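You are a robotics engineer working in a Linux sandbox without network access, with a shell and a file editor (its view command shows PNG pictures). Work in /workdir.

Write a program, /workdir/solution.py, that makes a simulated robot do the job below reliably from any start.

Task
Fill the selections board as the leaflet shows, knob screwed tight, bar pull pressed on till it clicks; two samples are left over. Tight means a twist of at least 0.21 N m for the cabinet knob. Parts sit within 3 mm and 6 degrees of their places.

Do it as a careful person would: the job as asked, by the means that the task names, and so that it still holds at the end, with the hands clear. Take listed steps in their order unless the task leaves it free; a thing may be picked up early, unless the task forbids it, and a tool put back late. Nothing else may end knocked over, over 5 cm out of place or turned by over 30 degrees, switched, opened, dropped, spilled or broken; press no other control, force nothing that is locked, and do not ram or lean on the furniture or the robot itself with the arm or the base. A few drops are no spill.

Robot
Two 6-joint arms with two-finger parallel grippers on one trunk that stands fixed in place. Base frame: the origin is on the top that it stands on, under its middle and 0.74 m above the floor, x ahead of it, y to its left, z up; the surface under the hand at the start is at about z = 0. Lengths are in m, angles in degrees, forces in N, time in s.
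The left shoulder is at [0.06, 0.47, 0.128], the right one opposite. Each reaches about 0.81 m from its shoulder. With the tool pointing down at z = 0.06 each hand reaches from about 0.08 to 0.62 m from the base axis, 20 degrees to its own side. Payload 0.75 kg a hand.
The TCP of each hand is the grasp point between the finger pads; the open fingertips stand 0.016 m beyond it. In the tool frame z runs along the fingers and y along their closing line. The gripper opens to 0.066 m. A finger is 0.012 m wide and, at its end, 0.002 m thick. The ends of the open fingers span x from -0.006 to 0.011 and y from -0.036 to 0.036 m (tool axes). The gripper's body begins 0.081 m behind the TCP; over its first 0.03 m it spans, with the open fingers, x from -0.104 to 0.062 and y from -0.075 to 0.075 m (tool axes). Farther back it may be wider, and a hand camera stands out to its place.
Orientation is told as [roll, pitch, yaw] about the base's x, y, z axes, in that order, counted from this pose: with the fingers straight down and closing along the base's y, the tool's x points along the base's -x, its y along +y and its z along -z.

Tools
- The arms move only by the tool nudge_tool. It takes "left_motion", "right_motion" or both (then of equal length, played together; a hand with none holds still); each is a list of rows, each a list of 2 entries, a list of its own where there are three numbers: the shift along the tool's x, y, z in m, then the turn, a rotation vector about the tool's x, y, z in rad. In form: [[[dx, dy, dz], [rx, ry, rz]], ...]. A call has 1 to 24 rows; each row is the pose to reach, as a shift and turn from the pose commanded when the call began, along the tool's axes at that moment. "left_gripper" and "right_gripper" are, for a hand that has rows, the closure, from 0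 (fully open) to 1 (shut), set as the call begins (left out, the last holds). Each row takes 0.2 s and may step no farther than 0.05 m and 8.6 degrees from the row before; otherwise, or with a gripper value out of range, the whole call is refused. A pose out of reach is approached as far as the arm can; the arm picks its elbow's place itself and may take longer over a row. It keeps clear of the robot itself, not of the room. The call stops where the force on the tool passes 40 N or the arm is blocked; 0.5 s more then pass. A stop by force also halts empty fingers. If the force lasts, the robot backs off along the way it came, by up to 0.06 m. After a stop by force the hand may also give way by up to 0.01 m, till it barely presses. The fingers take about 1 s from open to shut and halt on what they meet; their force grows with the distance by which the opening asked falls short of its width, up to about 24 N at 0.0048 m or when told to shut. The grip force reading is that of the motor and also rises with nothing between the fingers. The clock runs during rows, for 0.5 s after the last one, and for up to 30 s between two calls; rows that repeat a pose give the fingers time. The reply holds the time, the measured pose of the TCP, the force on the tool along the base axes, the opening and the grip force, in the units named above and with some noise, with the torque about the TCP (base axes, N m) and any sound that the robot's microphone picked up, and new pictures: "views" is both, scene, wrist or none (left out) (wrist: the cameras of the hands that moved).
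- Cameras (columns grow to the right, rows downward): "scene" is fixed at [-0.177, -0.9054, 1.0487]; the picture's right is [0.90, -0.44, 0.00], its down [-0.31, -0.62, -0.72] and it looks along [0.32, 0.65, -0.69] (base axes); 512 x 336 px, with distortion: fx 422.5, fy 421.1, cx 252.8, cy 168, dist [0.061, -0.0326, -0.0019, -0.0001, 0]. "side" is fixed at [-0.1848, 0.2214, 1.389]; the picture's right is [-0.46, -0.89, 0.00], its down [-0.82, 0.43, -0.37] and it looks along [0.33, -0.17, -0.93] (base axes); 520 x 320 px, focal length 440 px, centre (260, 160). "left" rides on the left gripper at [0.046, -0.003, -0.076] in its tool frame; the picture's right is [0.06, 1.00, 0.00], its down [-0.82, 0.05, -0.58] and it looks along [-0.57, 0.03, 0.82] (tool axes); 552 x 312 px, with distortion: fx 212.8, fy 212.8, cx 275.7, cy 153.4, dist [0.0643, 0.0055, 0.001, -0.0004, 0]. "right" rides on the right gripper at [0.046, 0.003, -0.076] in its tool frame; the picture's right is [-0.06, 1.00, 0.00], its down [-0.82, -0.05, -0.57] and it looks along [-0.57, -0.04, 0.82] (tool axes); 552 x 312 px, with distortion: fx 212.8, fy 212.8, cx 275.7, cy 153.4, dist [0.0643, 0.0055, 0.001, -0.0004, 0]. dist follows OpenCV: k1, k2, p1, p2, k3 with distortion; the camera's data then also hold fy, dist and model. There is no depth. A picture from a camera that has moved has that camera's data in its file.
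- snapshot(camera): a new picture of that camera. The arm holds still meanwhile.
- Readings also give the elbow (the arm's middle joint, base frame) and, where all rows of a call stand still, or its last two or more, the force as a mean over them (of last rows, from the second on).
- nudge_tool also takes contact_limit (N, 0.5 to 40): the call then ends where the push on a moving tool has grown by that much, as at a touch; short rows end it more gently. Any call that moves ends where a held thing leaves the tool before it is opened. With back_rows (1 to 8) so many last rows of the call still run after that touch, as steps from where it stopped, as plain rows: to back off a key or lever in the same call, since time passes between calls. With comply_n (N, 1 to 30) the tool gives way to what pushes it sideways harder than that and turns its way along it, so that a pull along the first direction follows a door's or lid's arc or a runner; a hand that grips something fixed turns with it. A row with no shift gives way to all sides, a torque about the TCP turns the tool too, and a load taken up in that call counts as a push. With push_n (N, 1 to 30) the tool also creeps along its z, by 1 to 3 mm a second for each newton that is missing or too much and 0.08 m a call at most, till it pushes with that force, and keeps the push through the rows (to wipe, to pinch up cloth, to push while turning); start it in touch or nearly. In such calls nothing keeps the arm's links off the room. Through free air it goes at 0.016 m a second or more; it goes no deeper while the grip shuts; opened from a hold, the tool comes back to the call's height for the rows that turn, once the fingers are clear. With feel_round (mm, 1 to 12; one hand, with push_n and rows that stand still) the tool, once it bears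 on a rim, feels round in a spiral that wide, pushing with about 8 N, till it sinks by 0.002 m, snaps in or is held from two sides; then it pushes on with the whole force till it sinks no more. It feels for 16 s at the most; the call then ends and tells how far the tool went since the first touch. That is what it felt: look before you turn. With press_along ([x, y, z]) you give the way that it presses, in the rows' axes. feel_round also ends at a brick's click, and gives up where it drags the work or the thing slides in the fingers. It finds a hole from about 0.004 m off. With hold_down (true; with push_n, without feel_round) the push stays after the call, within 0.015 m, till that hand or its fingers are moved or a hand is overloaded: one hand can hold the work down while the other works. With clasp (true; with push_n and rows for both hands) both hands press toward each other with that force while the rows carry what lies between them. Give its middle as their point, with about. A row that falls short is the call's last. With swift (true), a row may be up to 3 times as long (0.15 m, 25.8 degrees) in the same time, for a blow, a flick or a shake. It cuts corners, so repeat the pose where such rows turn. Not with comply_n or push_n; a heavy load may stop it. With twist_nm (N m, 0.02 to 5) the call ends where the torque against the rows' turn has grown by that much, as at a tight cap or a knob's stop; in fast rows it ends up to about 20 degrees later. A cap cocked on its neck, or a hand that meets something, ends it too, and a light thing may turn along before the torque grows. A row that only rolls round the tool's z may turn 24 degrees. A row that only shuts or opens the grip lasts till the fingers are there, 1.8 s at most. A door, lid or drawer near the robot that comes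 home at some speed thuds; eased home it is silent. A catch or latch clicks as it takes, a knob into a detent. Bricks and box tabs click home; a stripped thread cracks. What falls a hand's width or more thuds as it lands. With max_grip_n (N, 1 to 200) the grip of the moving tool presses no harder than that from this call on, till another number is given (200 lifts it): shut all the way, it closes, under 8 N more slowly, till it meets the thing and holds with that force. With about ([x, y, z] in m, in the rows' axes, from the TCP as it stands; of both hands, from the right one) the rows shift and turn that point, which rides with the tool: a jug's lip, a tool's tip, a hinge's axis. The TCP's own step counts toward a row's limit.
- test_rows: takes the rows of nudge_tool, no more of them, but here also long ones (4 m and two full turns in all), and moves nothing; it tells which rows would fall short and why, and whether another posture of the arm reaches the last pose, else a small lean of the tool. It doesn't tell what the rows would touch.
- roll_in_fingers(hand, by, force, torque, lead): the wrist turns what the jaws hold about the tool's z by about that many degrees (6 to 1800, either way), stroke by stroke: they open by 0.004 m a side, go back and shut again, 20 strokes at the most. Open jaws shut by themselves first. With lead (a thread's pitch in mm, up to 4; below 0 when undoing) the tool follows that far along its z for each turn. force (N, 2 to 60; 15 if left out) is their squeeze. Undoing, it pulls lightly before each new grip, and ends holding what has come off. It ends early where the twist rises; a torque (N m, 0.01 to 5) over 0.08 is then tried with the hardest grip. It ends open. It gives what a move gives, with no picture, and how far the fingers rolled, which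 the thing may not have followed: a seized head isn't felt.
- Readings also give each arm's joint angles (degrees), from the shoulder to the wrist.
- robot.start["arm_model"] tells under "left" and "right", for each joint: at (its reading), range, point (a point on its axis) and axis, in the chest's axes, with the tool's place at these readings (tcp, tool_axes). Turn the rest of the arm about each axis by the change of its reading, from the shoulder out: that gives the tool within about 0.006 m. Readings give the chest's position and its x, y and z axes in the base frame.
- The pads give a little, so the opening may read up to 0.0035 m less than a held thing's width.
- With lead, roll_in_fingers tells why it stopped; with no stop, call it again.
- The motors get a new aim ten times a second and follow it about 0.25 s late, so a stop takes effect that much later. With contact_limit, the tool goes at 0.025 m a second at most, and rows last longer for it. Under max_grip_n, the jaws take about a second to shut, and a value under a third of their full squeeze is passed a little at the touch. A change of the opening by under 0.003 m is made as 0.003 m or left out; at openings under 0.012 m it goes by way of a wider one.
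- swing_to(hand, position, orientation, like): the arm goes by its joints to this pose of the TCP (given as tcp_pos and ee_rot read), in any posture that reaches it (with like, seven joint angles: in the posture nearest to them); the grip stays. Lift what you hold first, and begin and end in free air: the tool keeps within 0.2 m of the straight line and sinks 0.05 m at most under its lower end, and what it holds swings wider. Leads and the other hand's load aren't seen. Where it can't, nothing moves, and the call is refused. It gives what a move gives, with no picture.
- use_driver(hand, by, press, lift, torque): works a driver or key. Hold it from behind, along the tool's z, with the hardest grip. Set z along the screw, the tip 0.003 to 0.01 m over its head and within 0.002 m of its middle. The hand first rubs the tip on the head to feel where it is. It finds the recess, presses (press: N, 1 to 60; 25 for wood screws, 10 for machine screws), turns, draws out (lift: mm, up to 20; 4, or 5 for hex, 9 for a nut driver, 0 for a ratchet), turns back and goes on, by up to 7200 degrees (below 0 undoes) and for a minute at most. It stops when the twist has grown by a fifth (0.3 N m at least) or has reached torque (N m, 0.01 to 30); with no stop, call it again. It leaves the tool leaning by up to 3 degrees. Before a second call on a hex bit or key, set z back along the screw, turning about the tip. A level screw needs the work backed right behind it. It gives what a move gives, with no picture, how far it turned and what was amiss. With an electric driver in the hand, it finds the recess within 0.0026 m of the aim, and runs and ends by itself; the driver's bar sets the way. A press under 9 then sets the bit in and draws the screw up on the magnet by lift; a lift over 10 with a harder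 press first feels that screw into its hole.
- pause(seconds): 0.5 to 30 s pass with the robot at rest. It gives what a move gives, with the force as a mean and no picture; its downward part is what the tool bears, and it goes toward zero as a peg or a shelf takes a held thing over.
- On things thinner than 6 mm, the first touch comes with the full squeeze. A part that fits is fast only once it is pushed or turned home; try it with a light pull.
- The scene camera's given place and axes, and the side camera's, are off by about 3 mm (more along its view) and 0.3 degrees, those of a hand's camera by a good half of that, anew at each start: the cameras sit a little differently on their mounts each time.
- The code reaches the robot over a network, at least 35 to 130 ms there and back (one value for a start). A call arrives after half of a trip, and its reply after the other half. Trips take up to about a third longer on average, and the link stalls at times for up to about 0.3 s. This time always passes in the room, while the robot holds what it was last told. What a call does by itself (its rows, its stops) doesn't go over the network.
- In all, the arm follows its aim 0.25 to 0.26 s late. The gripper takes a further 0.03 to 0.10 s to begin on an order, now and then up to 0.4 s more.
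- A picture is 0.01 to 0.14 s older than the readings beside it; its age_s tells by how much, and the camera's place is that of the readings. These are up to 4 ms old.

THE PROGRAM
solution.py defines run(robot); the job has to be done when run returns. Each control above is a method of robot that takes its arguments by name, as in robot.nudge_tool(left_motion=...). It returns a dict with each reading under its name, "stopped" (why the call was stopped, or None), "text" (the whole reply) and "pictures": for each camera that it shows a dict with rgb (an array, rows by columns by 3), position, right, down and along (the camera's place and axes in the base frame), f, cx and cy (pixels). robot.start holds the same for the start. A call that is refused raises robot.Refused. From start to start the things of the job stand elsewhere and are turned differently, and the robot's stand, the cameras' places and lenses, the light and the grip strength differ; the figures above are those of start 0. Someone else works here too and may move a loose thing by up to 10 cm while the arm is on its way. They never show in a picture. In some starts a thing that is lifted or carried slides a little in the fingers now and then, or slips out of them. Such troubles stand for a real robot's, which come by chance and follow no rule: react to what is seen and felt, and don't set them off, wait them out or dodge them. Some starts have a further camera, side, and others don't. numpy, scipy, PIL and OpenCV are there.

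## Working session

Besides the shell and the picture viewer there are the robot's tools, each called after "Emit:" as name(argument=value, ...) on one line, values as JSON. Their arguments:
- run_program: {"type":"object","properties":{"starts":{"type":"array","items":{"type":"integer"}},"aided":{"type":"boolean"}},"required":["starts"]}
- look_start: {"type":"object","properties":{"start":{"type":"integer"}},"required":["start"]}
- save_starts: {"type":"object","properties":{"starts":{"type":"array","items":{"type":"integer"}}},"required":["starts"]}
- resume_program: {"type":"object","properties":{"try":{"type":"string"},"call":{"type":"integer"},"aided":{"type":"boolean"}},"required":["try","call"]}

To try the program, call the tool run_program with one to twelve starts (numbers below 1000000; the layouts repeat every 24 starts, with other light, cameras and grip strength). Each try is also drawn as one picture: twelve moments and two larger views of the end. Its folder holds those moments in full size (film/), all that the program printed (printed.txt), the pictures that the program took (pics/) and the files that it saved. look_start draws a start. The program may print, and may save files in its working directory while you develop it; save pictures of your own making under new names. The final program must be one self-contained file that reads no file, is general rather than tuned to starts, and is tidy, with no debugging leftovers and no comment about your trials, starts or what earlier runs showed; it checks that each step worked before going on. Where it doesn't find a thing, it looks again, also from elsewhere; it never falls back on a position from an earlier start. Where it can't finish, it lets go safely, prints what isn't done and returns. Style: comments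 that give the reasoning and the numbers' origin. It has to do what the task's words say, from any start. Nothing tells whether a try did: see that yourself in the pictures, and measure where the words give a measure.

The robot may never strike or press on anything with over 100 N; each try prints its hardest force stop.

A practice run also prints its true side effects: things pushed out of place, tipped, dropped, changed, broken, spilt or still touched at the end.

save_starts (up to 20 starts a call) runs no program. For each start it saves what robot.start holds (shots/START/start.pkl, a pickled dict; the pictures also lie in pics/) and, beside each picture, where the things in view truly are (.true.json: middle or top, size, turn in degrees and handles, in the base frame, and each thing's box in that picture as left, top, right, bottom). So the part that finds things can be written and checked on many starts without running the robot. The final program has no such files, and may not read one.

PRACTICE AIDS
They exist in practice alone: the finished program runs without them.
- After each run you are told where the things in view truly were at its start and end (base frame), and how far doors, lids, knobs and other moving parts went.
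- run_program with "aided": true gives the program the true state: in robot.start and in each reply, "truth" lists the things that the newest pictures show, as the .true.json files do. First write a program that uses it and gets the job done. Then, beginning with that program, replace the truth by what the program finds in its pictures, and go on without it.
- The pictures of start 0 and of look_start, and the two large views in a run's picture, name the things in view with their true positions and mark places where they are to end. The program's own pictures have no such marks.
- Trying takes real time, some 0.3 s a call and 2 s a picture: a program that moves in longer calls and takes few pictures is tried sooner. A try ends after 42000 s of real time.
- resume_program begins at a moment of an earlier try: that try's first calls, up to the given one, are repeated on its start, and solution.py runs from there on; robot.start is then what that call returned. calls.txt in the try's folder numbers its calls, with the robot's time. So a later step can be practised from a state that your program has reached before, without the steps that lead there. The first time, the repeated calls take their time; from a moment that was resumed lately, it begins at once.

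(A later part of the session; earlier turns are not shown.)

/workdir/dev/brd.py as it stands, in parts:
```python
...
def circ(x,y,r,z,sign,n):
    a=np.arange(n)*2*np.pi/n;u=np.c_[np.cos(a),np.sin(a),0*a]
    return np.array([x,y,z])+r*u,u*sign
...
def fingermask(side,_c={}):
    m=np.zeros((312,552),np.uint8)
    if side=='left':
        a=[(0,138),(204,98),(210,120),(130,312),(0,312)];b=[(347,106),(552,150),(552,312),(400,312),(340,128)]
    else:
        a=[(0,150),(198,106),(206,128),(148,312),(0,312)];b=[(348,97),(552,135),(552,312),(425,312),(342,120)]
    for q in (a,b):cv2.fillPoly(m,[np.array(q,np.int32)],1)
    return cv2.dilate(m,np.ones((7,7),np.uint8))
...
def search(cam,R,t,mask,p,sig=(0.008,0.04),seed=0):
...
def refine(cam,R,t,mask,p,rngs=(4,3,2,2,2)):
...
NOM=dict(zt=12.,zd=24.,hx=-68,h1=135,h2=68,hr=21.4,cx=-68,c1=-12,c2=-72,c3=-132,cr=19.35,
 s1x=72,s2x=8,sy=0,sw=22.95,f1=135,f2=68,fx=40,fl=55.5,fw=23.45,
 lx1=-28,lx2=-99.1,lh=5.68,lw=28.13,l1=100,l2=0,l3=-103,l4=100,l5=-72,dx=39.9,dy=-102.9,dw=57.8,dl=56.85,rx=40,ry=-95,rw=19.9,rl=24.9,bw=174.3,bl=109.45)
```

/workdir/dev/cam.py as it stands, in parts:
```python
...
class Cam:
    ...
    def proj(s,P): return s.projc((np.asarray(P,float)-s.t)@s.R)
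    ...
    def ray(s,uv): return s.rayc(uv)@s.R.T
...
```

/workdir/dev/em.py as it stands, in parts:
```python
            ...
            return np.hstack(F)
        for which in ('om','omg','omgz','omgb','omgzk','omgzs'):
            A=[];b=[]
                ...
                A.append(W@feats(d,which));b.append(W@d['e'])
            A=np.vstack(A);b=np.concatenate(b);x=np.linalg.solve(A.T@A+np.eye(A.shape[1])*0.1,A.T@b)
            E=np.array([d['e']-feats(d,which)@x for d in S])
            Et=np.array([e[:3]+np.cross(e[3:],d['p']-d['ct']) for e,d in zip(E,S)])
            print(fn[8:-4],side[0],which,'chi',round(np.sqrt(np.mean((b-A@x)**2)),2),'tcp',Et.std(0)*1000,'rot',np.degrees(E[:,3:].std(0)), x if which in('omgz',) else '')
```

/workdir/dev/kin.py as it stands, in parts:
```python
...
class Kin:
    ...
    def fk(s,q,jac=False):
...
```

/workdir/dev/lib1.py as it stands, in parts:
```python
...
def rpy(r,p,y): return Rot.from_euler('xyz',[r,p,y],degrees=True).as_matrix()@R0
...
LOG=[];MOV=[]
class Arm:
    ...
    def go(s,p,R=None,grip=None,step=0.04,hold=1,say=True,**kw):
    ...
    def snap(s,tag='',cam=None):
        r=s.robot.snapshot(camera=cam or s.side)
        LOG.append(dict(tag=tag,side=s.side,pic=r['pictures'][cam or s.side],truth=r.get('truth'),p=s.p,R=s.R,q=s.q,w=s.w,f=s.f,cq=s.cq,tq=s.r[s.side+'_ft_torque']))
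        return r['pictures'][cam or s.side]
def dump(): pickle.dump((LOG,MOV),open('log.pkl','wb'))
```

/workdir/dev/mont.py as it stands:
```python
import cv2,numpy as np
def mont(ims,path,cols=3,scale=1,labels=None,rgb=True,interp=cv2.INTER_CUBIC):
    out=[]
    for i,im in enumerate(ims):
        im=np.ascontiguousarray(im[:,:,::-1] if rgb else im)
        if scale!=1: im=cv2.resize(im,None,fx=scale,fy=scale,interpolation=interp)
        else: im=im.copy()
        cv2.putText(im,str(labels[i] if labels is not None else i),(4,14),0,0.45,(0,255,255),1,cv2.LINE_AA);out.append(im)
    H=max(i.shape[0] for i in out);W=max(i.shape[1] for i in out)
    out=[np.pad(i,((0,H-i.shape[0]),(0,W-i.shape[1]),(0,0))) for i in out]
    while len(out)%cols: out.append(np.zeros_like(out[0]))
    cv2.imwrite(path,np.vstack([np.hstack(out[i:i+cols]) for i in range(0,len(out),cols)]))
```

```bash
cd /workdir; python3 - <<'EOF'
import re
s=open('dev/em.py').read()
s=s.replace("for which in ('om','omg','omgz','omgb','omgzk','omgzs'):","for which in ('omb','omgb','omgbk','omgbs'):")
s=s.replace("A=np.vstack(A);b=np.concatenate(b);x=np.linalg.solve(A.T@A+np.eye(A.shape[1])*0.1,A.T@b)","""A=np.vstack(A);b=np.concatenate(b);w=np.ones(len(b))
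            for it in range(4):
                x=np.linalg.solve(A.T@(A*w[:,None])+np.eye(A.shape[1])*0.1,A.T@(w*b));w=np.repeat(1/(1+((b-A@x)**2).reshape(-1,6).mean(1)/2),6)""")
s=s.replace("round(np.sqrt(np.mean((b-A@x)**2)),2),'tcp',Et.std(0)*1000,'rot',np.degrees(E[:,3:].std(0)), x if which in('omgz',) else '')","round(1.48*np.median(abs(b-A@x)),2),'tcp',np.median(abs(Et),0)*1480,*(('\\n   o',x[:6],'m',x[6:12],'\\n   g',x[12:16],'b',x[16:22],x[22:]) if which in('omgbk',) else ()))")
s+="""
        # friction
        Ms=[m for m in M if m['side']==side and m['qf'] is not None]
        dq=np.degrees(np.array([m['qf']-m['cq'] for m in Ms]));mv=np.degrees(np.array([m['qf']-m['q0'] for m in Ms]))
        print('   sag +',np.array([np.percentile(dq[mv[:,j]>1,j],[10,50,90]) for j in range(6)]).ravel());print('   sag -',np.array([np.percentile(dq[mv[:,j]<-1,j],[10,50,90]) for j in range(6)]).ravel())
"""
open('dev/em.py','w').write(s)
EOF
python3 dev/em.py | grep -v ' omb \| omgbs '
python3 -c "
import sys;sys.path.insert(0,'dev')
from mont import *;from cam import *;import pickle
ims=[];lab=[]
for run in ('005_start0','006_start1','006_start2'):
    L,M=pickle.load(open(f'runs/{run}/log.pkl','rb'));D=pickle.load(open(f'tmp/trk_{run}.pkl','rb'))[0]
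    for d in D:
        c=Cam(L[d['i']]['pic']);c.R,c.t=d['R'],d['t']-d['B'];P=np.array([0.04,-0.115,0.03]);uv=c.proj(P);dist=np.linalg.norm(c.t-P)
        if dist<0.21 and 30<uv[1]<100 and 80<uv[0]<470:
            ims.append((dist,c.rgb[max(0,int(uv[1])-55):int(uv[1])+55,int(uv[0])-70:int(uv[0])+70],run[-1]+':'+str(d['i'])))
ims.sort(key=lambda a:a[0]);ims=ims[:6]
mont([a[1] for a in ims],'tmp/a.png',3,3.5,[a[2] for a in ims])
"
```

```text
005_start0 l omgb chi 0.79 tcp [0.26 0.15 0.21]
005_start0 l omgbk chi 0.81 tcp [0.26 0.13 0.22] 
   o [-0.29  0.08 -0.31  1.7  -0.94  0.18] m [ 0.71 -0.12 -1.52  0.08 -0.33 -0.68] 
   g [-0.01  0.01 -0.36 -0.06] b [-5.84  1.57 -6.2   0.06 -0.05  0.28] [ 0.08 -0.01 -0.01  0.09  0.02  0.07]
   sag + [-0.2  -0.02  0.07 -0.87 -0.56 -0.22 -0.72 -0.27  0.14 -0.43 -0.24  0.15 -0.69 -0.28  0.21 -0.42 -0.24  0.07]
   sag - [-0.15  0.04  0.28  0.3   0.65  1.08  0.01  0.65  1.27 -0.37 -0.01  0.23 -0.24  0.05  0.28 -0.2   0.18  0.42]
005_start0 r omgb chi 0.58 tcp [0.22 0.2  0.18]
005_start0 r omgbk chi 0.56 tcp [0.21 0.21 0.17] 
   o [ 0.02  0.43 -0.09 -0.16 -0.34  0.28] m [-1.57  0.5   2.93 -0.19 -0.1  -0.12] 
   g [ 0.   -0.04 -0.19 -0.1 ] b [-1.59  1.05 -8.76  0.11 -0.36  0.02] [-0.02 -0.01  0.01  0.02  0.   -0.02]
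   sag + [-0.25 -0.    0.09 -0.68 -0.22  0.07 -0.58 -0.32  0.16 -0.52 -0.31  0.06 -0.54 -0.09  0.17 -0.35 -0.09  0.11]
   sag - [-0.14  0.09  0.29  0.02  0.5   1.21 -0.24  0.25  0.78 -0.26 -0.11  0.19 -0.22  0.18  0.63 -0.08  0.31  0.51]
006_start1 l omgb chi 0.75 tcp [0.3  0.23 0.34]
006_start1 l omgbk chi 0.76 tcp [0.28 0.21 0.33] 
   o [-0.2   0.44 -0.14  1.4   0.39  0.84] m [-1.49 -1.41 -1.8  -0.05 -0.02  0.17] 
   g [-0.01  0.01 -0.16 -0.17] b [ 1.29  0.68 -6.4  -0.16 -0.39  0.2 ] [ 0.03  0.    0.    0.03 -0.01  0.02]
   sag + [-0.15  0.06  0.33 -0.8  -0.52 -0.34 -0.33 -0.01  0.42 -0.55 -0.08  0.24 -0.43 -0.21  0.13 -0.29 -0.02  0.24]
   sag - [-0.23  0.05  0.38 -0.16  0.13  0.65  0.03  0.56  0.8  -0.45 -0.08  0.38 -0.18  0.08  0.44 -0.13  0.17  0.44]
006_start1 r omgb chi 0.83 tcp [0.2  0.27 0.44]
006_start1 r omgbk chi 0.88 tcp [0.2  0.27 0.43] 
   o [ 0.08  0.28 -0.3  -0.29 -0.36  1.84] m [ 1.38 -0.47 -2.1   0.14 -0.04  0.54] 
   g [-0.01  0.05 -0.13 -0.25] b [-1.45  0.32 -7.87  0.02 -0.16  0.08] [0.02 0.01 0.01 0.04 0.02 0.03]
   sag + [-0.37  0.01  0.25 -0.63 -0.34  0.17 -0.61 -0.05  0.69 -0.48 -0.1   0.14 -0.57 -0.29 -0.08 -0.31 -0.01  0.43]
   sag - [-0.39  0.03  0.31 -0.34  0.31  0.97  0.14  0.41  0.75 -0.6  -0.23  0.48 -0.27  0.13  0.5  -0.32  0.14  0.56]
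006_start2 l omgb chi 1.04 tcp [0.4  0.31 0.45]
006_start2 l omgbk chi 0.97 tcp [0.35 0.28 0.43] 
   o [-0.06 -0.41 -0.22  0.33  3.77 -2.82] m [ 1.57  1.99  2.46 -0.24 -0.22  0.08] 
   g [-0.01 -0.11 -0.09  0.06] b [ 7.52 -0.27 -6.01  0.34  0.72  0.06] [ 0.07  0.03  0.02  0.01  0.07 -0.  ]
   sag + [-0.12  0.13  0.32 -0.71 -0.33 -0.1  -0.43 -0.19  0.5  -0.53 -0.13  0.24 -0.57 -0.22  0.03 -0.27  0.08  0.54]
   sag - [-0.24 -0.    0.31 -0.58  0.27  0.75  0.07  0.63  0.98 -0.69 -0.42  0.31 -0.5  -0.08  0.31 -0.24 -0.04  0.37]
006_start2 r omgb chi 1.17 tcp [0.28 0.38 0.62]
006_start2 r omgbk chi 1.06 tcp [0.32 0.29 0.52] 
   o [ 0.6  -0.42 -0.6  -3.46 -1.36  3.03] m [ 0.74  2.66 -0.31  0.04 -0.04  2.95] 
   g [-0.01  0.01  0.19  0.19] b [-8.72  1.65 -7.31 -0.31  0.83  0.6 ] [-0.03  0.03  0.04  0.08  0.04 -0.02]
   sag + [-0.27  0.01  0.13 -0.9  -0.62 -0.14 -0.34  0.03  0.41 -0.42  0.18  0.55 -0.54 -0.17  0.25 -0.49 -0.13  0.27]
   sag - [-0.32 -0.07  0.37 -0.53 -0.05  0.62  0.01  0.5   0.97 -0.32  0.12  0.38 -0.38  0.06  0.46 -0.37 -0.01  0.54]
```

View /workdir/tmp/a.png

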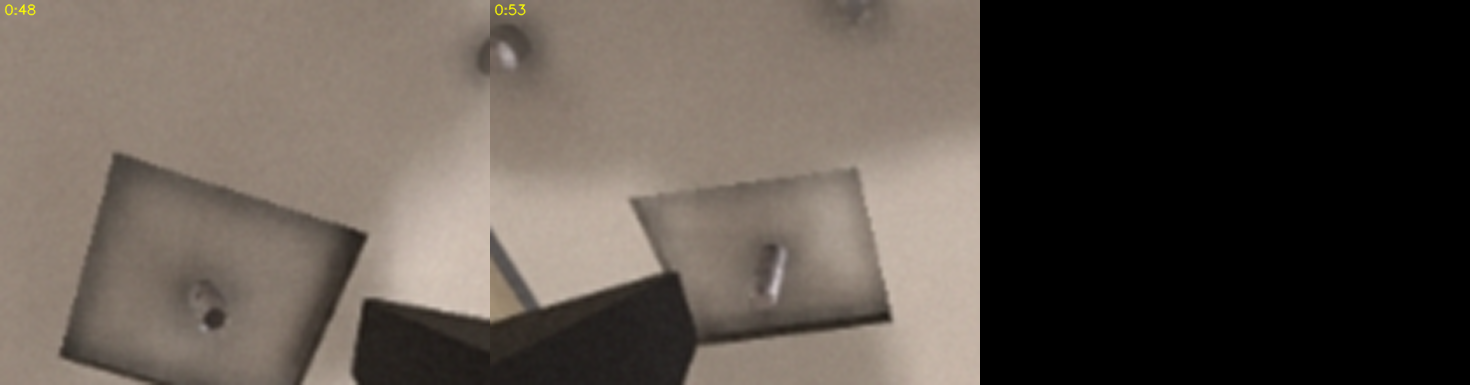

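```bash
cd /workdir
cat > dev/e4.py <<'EOF'
def run(robot):
    L=Arm(robot,'left');A=Arm(robot,'right')
    T={t['name']:t for t in robot.start['truth']}
    L.go([0.30,0.40,0.25],rpy(0,0,0),say=False)
    A.go([0.24,-0.08,0.15],rpy(0,0,60),say=False);A.go([0.24,-0.08,0.07],say=False)
    q0=A.cq.copy();n0=len(MOV)
    for j,sg in enumerate(([1,0,0,1,0,1],[0,1,-1,0,1,0])):
        for a in list(np.arange(0,1.61,0.2))+list(np.arange(1.4,-1.61,-0.2))+list(np.arange(-1.4,1.01,0.2)):
            p,R=A.K.fk(q0+np.radians(a)*np.array(sg));A.go(p,R,hold=0,say=False)
    LOG.append(dict(tag='sweep',M=MOV[n0:]))
    r=robot.pause(seconds=5);print(A.p,r['right_tcp_pos'])
    Z=lambda a:Rot.from_euler('z',a,degrees=True).as_matrix()
    def view(c,yaw,pitch,dist,tag,lift=0.13):
        R=Z(yaw)@rpy(0,pitch,0);cam=np.array(c)-R@np.array([0.-0.22,0,0.975])*dist;p=cam-R@[0.046,0.003,-0.076]
        if p[2]<0.062: p[2]=0.062
        if A.go([A.cp[0],A.cp[1],lift],say=False) and A.go([p[0],p[1],max(lift,p[2])],R,say=False) and A.go(p,R,say=False): A.snap(tag)
    for yaw,pitch in ((90,0),(90,-25),(60,-25),(20,-25),(0,0),(-30,-25),(130,-25)):
        view([0.345,-0.135,0.035],yaw,pitch,0.135,'door')
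    for n in ('cabinet knob','bar pull','knob backplate','teal hexagon tile'):
        for yaw,pitch in ((90,-25),(30,10),(0,-35),(-45,-25),(-90,-25),(-150,0)):
            view(T[n]['centre'],yaw,pitch,0.14,n)
    dump()
EOF
cat dev/kin.py dev/lib1.py dev/e4.py > solution.py
```

```text
(no output)
```

Emit:
run_program(starts=[0], aided=true)

```text
start 0: the program ran to its end; ended at 206 s after 191 calls; force stops 0; side effects: none; picture: runs/007_start0/film.png
truly, at the start (base frame, m): oak flooring sample middle [0.467, 0.389, 0.01], turned 93.0 degrees; walnut flooring sample middle [0.329, 0.212, 0.01], turned -92.0 degrees; marble counter sample middle [0.243, 0.337, 0.01], turned 102.0 degrees; granite counter sample middle [0.221, 0.249, 0.01], turned 84.0 degrees; teal hexagon tile middle [0.299, -0.309, 0.009], turned -155.0 degrees; orange hexagon tile middle [0.192, -0.435, 0.009], turned -36.0 degrees; green paint puck middle [0.301, -0.422, 0.009], turned -17.0 degrees; blue paint puck middle [0.151, -0.107, 0.009], turned 67.0 degrees; yellow paint puck middle [0.096, -0.282, 0.009], turned 169.0 degrees; knob backplate middle [0.46, -0.319, 0.005], turned 104.0 degrees; cabinet knob middle [0.237, -0.226, 0.015], turned -81.0 degrees; bar pull middle [0.381, -0.417, 0.007], turned 0.0 degrees; selections board middle [0.305, -0.01, 0.023], turned -90.0 degrees; ash flooring sample middle [0.36, 0.3, 0.01], turned -90.0 degrees; pink paint puck middle [0.222, -0.31, 0.009], turned -90.0 degrees; selections leaflet middle [0.606, -0.007, 0.133], turned -87.0 degrees
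truly, at the end (base frame, m): oak flooring sample middle [0.467, 0.389, 0.01], turned 93.0 degrees; walnut flooring sample middle [0.329, 0.212, 0.01], turned -92.0 degrees; marble counter sample middle [0.243, 0.337, 0.01], turned 102.0 degrees; granite counter sample middle [0.221, 0.249, 0.01], turned 84.0 degrees; teal hexagon tile middle [0.299, -0.309, 0.009], turned -155.0 degrees; orange hexagon tile middle [0.192, -0.435, 0.009], turned -36.0 degrees; green paint puck middle [0.301, -0.422, 0.009], turned -17.0 degrees; blue paint puck middle [0.151, -0.107, 0.009], turned 67.0 degrees; yellow paint puck middle [0.096, -0.282, 0.009], turned 169.0 degrees; knob backplate middle [0.46, -0.319, 0.005], turned 104.0 degrees; cabinet knob middle [0.237, -0.226, 0.015], turned -81.0 degrees; bar pull middle [0.381, -0.417, 0.007], turned 0.0 degrees; pink paint puck middle [0.222, -0.31, 0.009], turned -90.0 degrees; ash flooring sample middle [0.36, 0.3, 0.01], turned -90.0 degrees; selections board middle [0.305, -0.01, 0.023], turned -90.0 degrees; selections leaflet middle [0.606, -0.007, 0.133], turned -87.0 degrees
[ 0.2402 -0.0807  0.0683] [0.2407, -0.0799, 0.0689]
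skip [ 0.2223 -0.231   0.13  ] [   0.    0. -150.]
skip [ 0.463  -0.3308  0.13  ] [  0. -25.  90.]
skip [ 0.302  -0.3208  0.13  ] [  0. -25.  90.]
skip [ 0.3226 -0.2989  0.13  ] [-0. 10. 30.]
skip [ 0.2843 -0.314   0.13  ] [   0.    0. -150.]
```

```bash
cd /workdir; python3 -c "
import sys;sys.path.insert(0,'dev')
from mont import *;from cam import *;import pickle
np.set_printoptions(precision=2,suppress=True,linewidth=200)
L,M=pickle.load(open('runs/007_start0/log.pkl','rb'))
S=L[0]['M'];q0=S[0]['cq']
for k,m in enumerate(S):
    if k%38<38 and k%2==0: print(k,np.degrees(m['cq']-q0)[[0,1]],np.degrees(m['qf']-m['cq']),m['f'])
T={t['name']:t for l in L[1:] for t in l['truth']}
ims=[];lab=[]
for i,l in enumerate(L[1:],1):
    c=Cam(l['pic']);P=np.array([0.345,-0.135,0.03]) if l['tag']=='door' else np.array(T[l['tag']]['centre']);u,v=c.proj(P).astype(int)
    w=120 if l['tag'] in('door','bar pull') else 120
    if l['tag'][0]=='t':continue
    ims.append(c.rgb[max(0,v-55):v+55,max(0,u-w):u+w]);lab.append(str(i))
mont(ims,'tmp/a.png',4,1.8,lab)
"
```

```text
0 [0. 0.] [ 0.02 -0.39 -0.95 -0.26  0.96  0.12] [0.7 2.1 3.2]
2 [ 0.4 -0. ] [-0.17 -0.39 -0.42 -0.33  0.39  0.  ] [1.3 3.6 3.8]
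4 [ 0.8 -0. ] [ 0.04 -0.29 -0.47 -0.73  0.44  0.31] [1.7 2.9 4.5]
6 [ 1.2 -0. ] [-0.15 -0.24 -0.29 -0.49  0.05 -0.03] [2.6 4.4 3.4]
8 [ 1.6 -0. ] [-0.09 -0.17 -0.31 -0.54  0.16  0.19] [-3.2 -4.2  0.3]
10 [ 1.2 -0. ] [ 0.16 -0.22 -0.19 -0.14  0.09  0.53] [-1.9 -1.3  1.2]
12 [ 0.8 -0. ] [ 0.13 -0.16 -0.18 -0.16  0.18  0.27] [-2.6 -5.9  0.2]
14 [ 0.4 -0. ] [ 0.13 -0.16 -0.24 -0.19  0.29  0.35] [0.3 0.9 2.5]
16 [ 0. -0.] [ 0.15 -0.14 -0.25 -0.23  0.3   0.35] [0.2 1.3 3.4]
18 [-0.4 -0. ] [ 0.11 -0.1  -0.26  0.17  0.28  0.3 ] [-0.3 -0.2  0.5]
20 [-0.8 -0. ] [ 0.04 -0.08 -0.27  0.14  0.3   0.01] [-0.9  0.2  1.2]
22 [-1.2 -0. ] [-0.01 -0.09 -0.23  0.09  0.19  0.23] [2.1 3.6 2.6]
24 [-1.6 -0. ] [ 0.1  -0.06 -0.19  0.05  0.03  0.13] [0.6 3.  1.1]
26 [-1.2 -0. ] [-0.06 -0.08 -0.11 -0.35 -0.02 -0.13] [ 0.4 -1.4  1.8]
28 [-0.8 -0. ] [-0.27 -0.11 -0.01 -0.32 -0.11  0.08] [-0.4 -0.1  1.7]
30 [-0.4 -0. ] [ 0.   -0.19  0.05 -0.72 -0.08  0.06] [1.7 4.3 2.1]
32 [-0. -0.] [-0.24 -0.07 -0.07 -0.35 -0.03 -0.3 ] [ 0.3 -2.5 -1.3]
34 [ 0.4 -0. ] [-0.22 -0.05 -0.09 -0.41  0.04 -0.12] [-0.6 -2.3 -0.4]
36 [ 0.8 -0. ] [-0.04 -0.08 -0.04 -0.59 -0.    0.08] [-0.4 -1.5  1.8]
38 [ 0. -0.] [ 0.05 -0.06 -0.04 -0.01 -0.01  0.36] [-0.1  0.3  1.8]
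40 [-0.   0.4] [ 0.06 -0.42  0.34 -0.19 -0.01  0.33] [-4.3 -9.6 -2.5]
42 [-0.   0.8] [ 0.05 -0.64  0.72 -0.18 -0.46  0.32] [-4.  -8.7 -0.4]
44 [-0.   1.2] [ 0.07 -0.41  0.5  -0.22 -0.27  0.36] [-4.5 -9.3 -0.9]
46 [-0.   1.6] [ 0.05 -0.47  0.42 -0.18 -0.13  0.32] [ -4.5 -10.6  -1.1]
48 [-0.   1.2] [ 0.04 -0.04 -0.07 -0.19  0.24  0.31] [1.4 3.3 1.6]
50 [-0.   0.8] [ 0.04  0.32 -0.4  -0.2   0.5   0.42] [ 1.   3.5 -0.2]
52 [-0.   0.4] [ 0.05  0.66 -0.24 -0.25  0.    0.15] [ 4.4 10.1 -1.8]
54 [-0. -0.] [ 0.05  0.97 -0.28 -0.25  0.14  0.15] [ 5.6 12.6 -0.9]
56 [-0.  -0.4] [-0.02  1.26 -0.66 -0.15  0.52  0.04] [ 5.2 11.5 -2.3]
58 [-0.  -0.8] [ 0.04  1.13 -0.48 -0.21  0.27  0.13] [ 5.9 12.4  0.1]
60 [-0.  -1.2] [ 0.01  1.09 -0.52 -0.16  0.15  0.08] [ 5.6 12.7 -1.2]
62 [-0.  -1.6] [ 0.02  1.23 -0.73 -0.18  0.41  0.1 ] [ 5.6 12.  -1.1]
64 [-0.  -1.2] [ 0.03  0.8  -0.31 -0.18  0.03  0.11] [ 2.9  3.7 -2.6]
66 [-0.  -0.8] [ 0.05  0.44  0.03 -0.24  0.15  0.15] [-1.5 -4.2 -3. ]
68 [-0.  -0.4] [ 0.08 -0.01  0.36 -0.25 -0.24  0.18] [-1.8 -5.5 -1.7]
70 [-0. -0.] [ 0.04 -0.38  0.43 -0.23 -0.13  0.14] [ -4.8 -10.4  -2.4]
72 [-0.   0.4] [-0.   -0.31  0.42 -0.18 -0.1   0.07] [ -4.8 -10.4  -1.6]
74 [-0.   0.8] [ 0.04 -0.33  0.36 -0.24 -0.    0.14] [ -5.5 -10.3  -1.9]
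```

View /workdir/tmp/a.png

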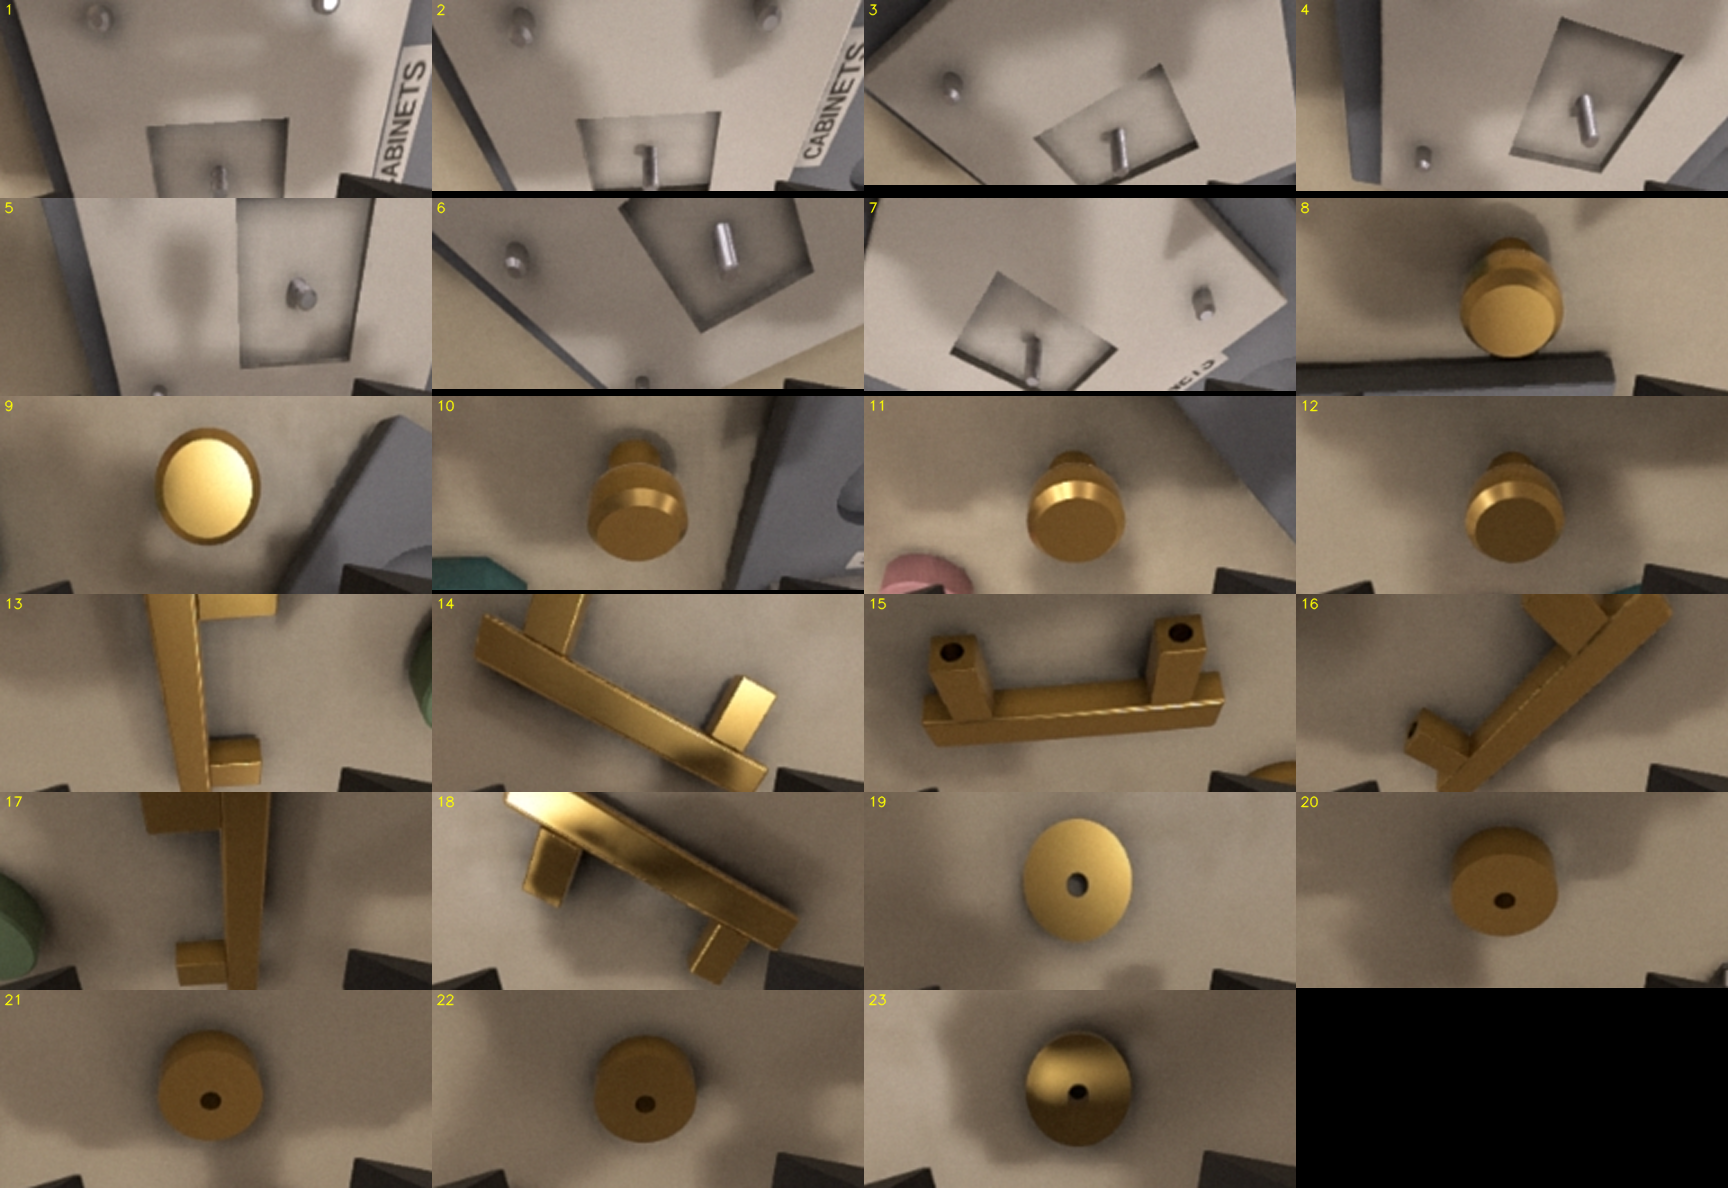

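```bash
cd /workdir; python3 -c "
import pickle,numpy as np
np.set_printoptions(precision=2,suppress=True,linewidth=250)
L,M=pickle.load(open('runs/007_start0/log.pkl','rb'))
S=L[0]['M'];q0=S[0]['cq']
c=np.degrees([m['cq']-q0 for m in S]);q=np.degrees([m['qf']-q0 for m in S]);qr=np.degrees([m['q']-q0 for m in S])
for j,sl in ((0,slice(0,38)),(3,slice(0,38)),(5,slice(0,38)),(1,slice(38,76)),(2,slice(38,76)),(4,slice(38,76))):
    print('J',j);print(' '.join('%5.2f'%x for x in c[sl,j]));print(' '.join('%5.2f'%x for x in q[sl,j]))
print(np.diff([m['t'] for m in S])[:5])
"
```

```text
J 0
 0.00  0.20  0.40  0.60  0.80  1.00  1.20  1.40  1.60  1.40  1.20  1.00  0.80  0.60  0.40  0.20  0.00 -0.20 -0.40 -0.60 -0.80 -1.00 -1.20 -1.40 -1.60 -1.40 -1.20 -1.00 -0.80 -0.60 -0.40 -0.20 -0.00  0.20  0.40  0.60  0.80  1.00
 0.02  0.12  0.23  0.54  0.84  0.89  1.05  1.37  1.51  1.51  1.36  1.12  0.93  0.67  0.53  0.30  0.15 -0.07 -0.29 -0.36 -0.76 -0.74 -1.21 -1.25 -1.50 -1.50 -1.26 -1.08 -1.07 -0.76 -0.40 -0.36 -0.24  0.07  0.18  0.51  0.76  1.03
J 3
 0.00  0.20  0.40  0.60  0.80  1.00  1.20  1.40  1.60  1.40  1.20  1.00  0.80  0.60  0.40  0.20 -0.00 -0.20 -0.40 -0.60 -0.80 -1.00 -1.20 -1.40 -1.60 -1.40 -1.20 -1.00 -0.80 -0.60 -0.40 -0.20  0.00  0.20  0.40  0.60  0.80  1.00
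-0.26 -0.27  0.07  0.07  0.07  0.41  0.71  0.72  1.06  1.06  1.06  0.75  0.64  0.64  0.21  0.21 -0.23 -0.23 -0.23 -0.66 -0.66 -1.11 -1.11 -1.55 -1.55 -1.55 -1.55 -1.55 -1.12 -1.12 -1.12 -0.78 -0.35 -0.35 -0.01 -0.01  0.21  0.32
J 5
 0.00  0.20  0.40  0.60  0.80  1.00  1.20  1.40  1.60  1.40  1.20  1.00  0.80  0.60  0.40  0.20  0.00 -0.20 -0.40 -0.60 -0.80 -1.00 -1.20 -1.40 -1.60 -1.40 -1.20 -1.00 -0.80 -0.60 -0.40 -0.20 -0.00  0.20  0.40  0.60  0.80  1.00
 0.12  0.12  0.40  0.82  1.11  1.12  1.17  1.38  1.79  1.79  1.73  1.02  1.07  0.81  0.75  0.71  0.35  0.12 -0.10 -0.40 -0.79 -0.79 -0.97 -1.32 -1.47 -1.47 -1.33 -0.75 -0.72 -0.70 -0.34 -0.24 -0.30 -0.09  0.28  0.61  0.88  0.90
J 1
-0.00  0.20  0.40  0.60  0.80  1.00  1.20  1.40  1.60  1.40  1.20  1.00  0.80  0.60  0.40  0.20 -0.00 -0.20 -0.40 -0.60 -0.80 -1.00 -1.20 -1.40 -1.60 -1.40 -1.20 -1.00 -0.80 -0.60 -0.40 -0.20 -0.00  0.20  0.40  0.60  0.80  1.00
-0.06 -0.04 -0.02  0.19  0.16  0.64  0.79  1.11  1.13  1.17  1.16  1.11  1.12  1.16  1.06  1.10  0.97  0.94  0.86  0.35  0.33  0.29 -0.11 -0.32 -0.37 -0.39 -0.41 -0.40 -0.36 -0.40 -0.41 -0.37 -0.38 -0.36  0.09  0.11  0.47  0.59
J 2
 0.00 -0.20 -0.40 -0.60 -0.80 -1.00 -1.20 -1.40 -1.60 -1.40 -1.20 -1.00 -0.80 -0.60 -0.40 -0.20  0.00  0.20  0.40  0.60  0.80  1.00  1.20  1.40  1.60  1.40  1.20  1.00  0.80  0.60  0.40  0.20  0.00 -0.20 -0.40 -0.60 -0.80 -1.00
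-0.04 -0.04 -0.06 -0.10 -0.08 -0.71 -0.70 -1.15 -1.18 -1.26 -1.27 -1.20 -1.19 -1.03 -0.64 -0.71 -0.28 -0.27 -0.26  0.29  0.32  0.27  0.68  0.86  0.87  0.89  0.89  0.94  0.83  0.79  0.76  0.49  0.43  0.39  0.02 -0.00 -0.44 -0.57
J 4
 0.00  0.20  0.40  0.60  0.80  1.00  1.20  1.40  1.60  1.40  1.20  1.00  0.80  0.60  0.40  0.20 -0.00 -0.20 -0.40 -0.60 -0.80 -1.00 -1.20 -1.40 -1.60 -1.40 -1.20 -1.00 -0.80 -0.60 -0.40 -0.20 -0.00  0.20  0.40  0.60  0.80  1.00
-0.01  0.00  0.39  0.43  0.34  0.99  0.93  1.46  1.47  1.61  1.44  1.31  1.30  0.99  0.40  0.53  0.14  0.15  0.12 -0.52 -0.53 -0.45 -1.05 -1.13 -1.19 -1.18 -1.17 -1.23 -0.65 -0.67 -0.64 -0.20 -0.13 -0.12  0.30  0.31  0.80  0.90
[0.8 0.7 0.8 0.8 0.7]
```

```bash
cd /workdir; cat > tmp/t.py <<'EOF'
import sys;sys.path.insert(0,'dev')
from brd import *;from mont import *;import pickle
np.set_printoptions(precision=2,suppress=True,linewidth=200)
L,M=pickle.load(open('runs/007_start0/log.pkl','rb'));B=np.array([0.305,-0.01,0]);C={}
for i in range(1,8):
    cam=Cam(L[i]['pic']);u,v=cam.proj([0.345,-0.135,0.03]).astype(int);m=fingermask('right')
    R,t,s=search(cam,cam.R,cam.t-B+[-0.001,0.003,-0.011],m,NOM,(0.003,0.01));f=refine(cam,R,t,m,NOM);cam.R,cam.t=f['R'],f['t']
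    C[i]=(cam,np.array([max(0,u-120),max(0,v-55)]))
def tri(obs):
    A=np.zeros((3,3));b=np.zeros(3);U=[]
    for i,x,y in obs:
        cam,o=C[i];uv=(np.array([x-432*((i-1)%4),y-198*((i-1)//4)])+0.5)/1.8-0.5+o;U.append(uv)
        d=cam.ray(uv);d/=np.linalg.norm(d);Q=np.eye(3)-np.outer(d,d);A+=Q;b+=Q@cam.t
    P=np.linalg.solve(A,b);print(P*1000,np.array([C[o[0]][0].proj(P)-u for o,u in zip(obs,U)]).ravel());return P
tri([(4,1590,137),(6,728,265),(7,1033,381),(5,305,297),(3,1122,170),(1,219,186)])
tri([(4,1424,162),(3,955,95),(2,523,35),(1,99,20)])
tri([(6,516,268),(7,1207,314),(2,770,18),(1,328,3)])
ims=[]
for i,P0 in ((4,(40,-95,28)),(6,(40,-95,28)),(5,(40,-95,28)),(7,(40,-95,28)),(3,(75,-145,27)),(7,(5,-145,27)),(6,(5,-145,27)),(2,(5,-145,27))):
    cam=C[i][0];u,v=cam.proj(np.array(P0)/1000).astype(int);u0,v0=max(0,u-22),max(0,v-22)
    im=cv2.resize(cam.rgb[v0:v0+44,u0:u0+44],None,fx=8,fy=8,interpolation=cv2.INTER_CUBIC);im=np.clip(im*1.3,0,255).astype(np.uint8)
    for (x,y,r,z) in ((40,-95,3,18),(40,-95,3,39),(75,-145,3,24),(75,-145,3,32),(5,-145,3,24),(5,-145,3,32)):
        for a in cam.proj(circ(x,y,r,z,1,16)[0]/1000): cv2.circle(im,tuple(((a-[u0,v0]+0.5)*8).astype(int)),1,(255,0,0),-1)
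    ims.append(im)
mont(ims,'tmp/a.png',4)
EOF
python3 tmp/t.py
```

```text
[ 39.18 -95.18  37.26] [-0.09 -0.06 -0.06  2.75  0.54 -1.63  0.41 -0.1  -0.1  -1.3   1.2   2.81]
[  71.55 -145.19   30.  ] [ 0.18  0.18 -1.07 -0.54 -0.12  0.27  0.97  0.7 ]
[   7.78 -145.81   31.74] [-0.78 -0.01 -1.03 -0.65 -0.16  1.31  0.78 -0.97]
```

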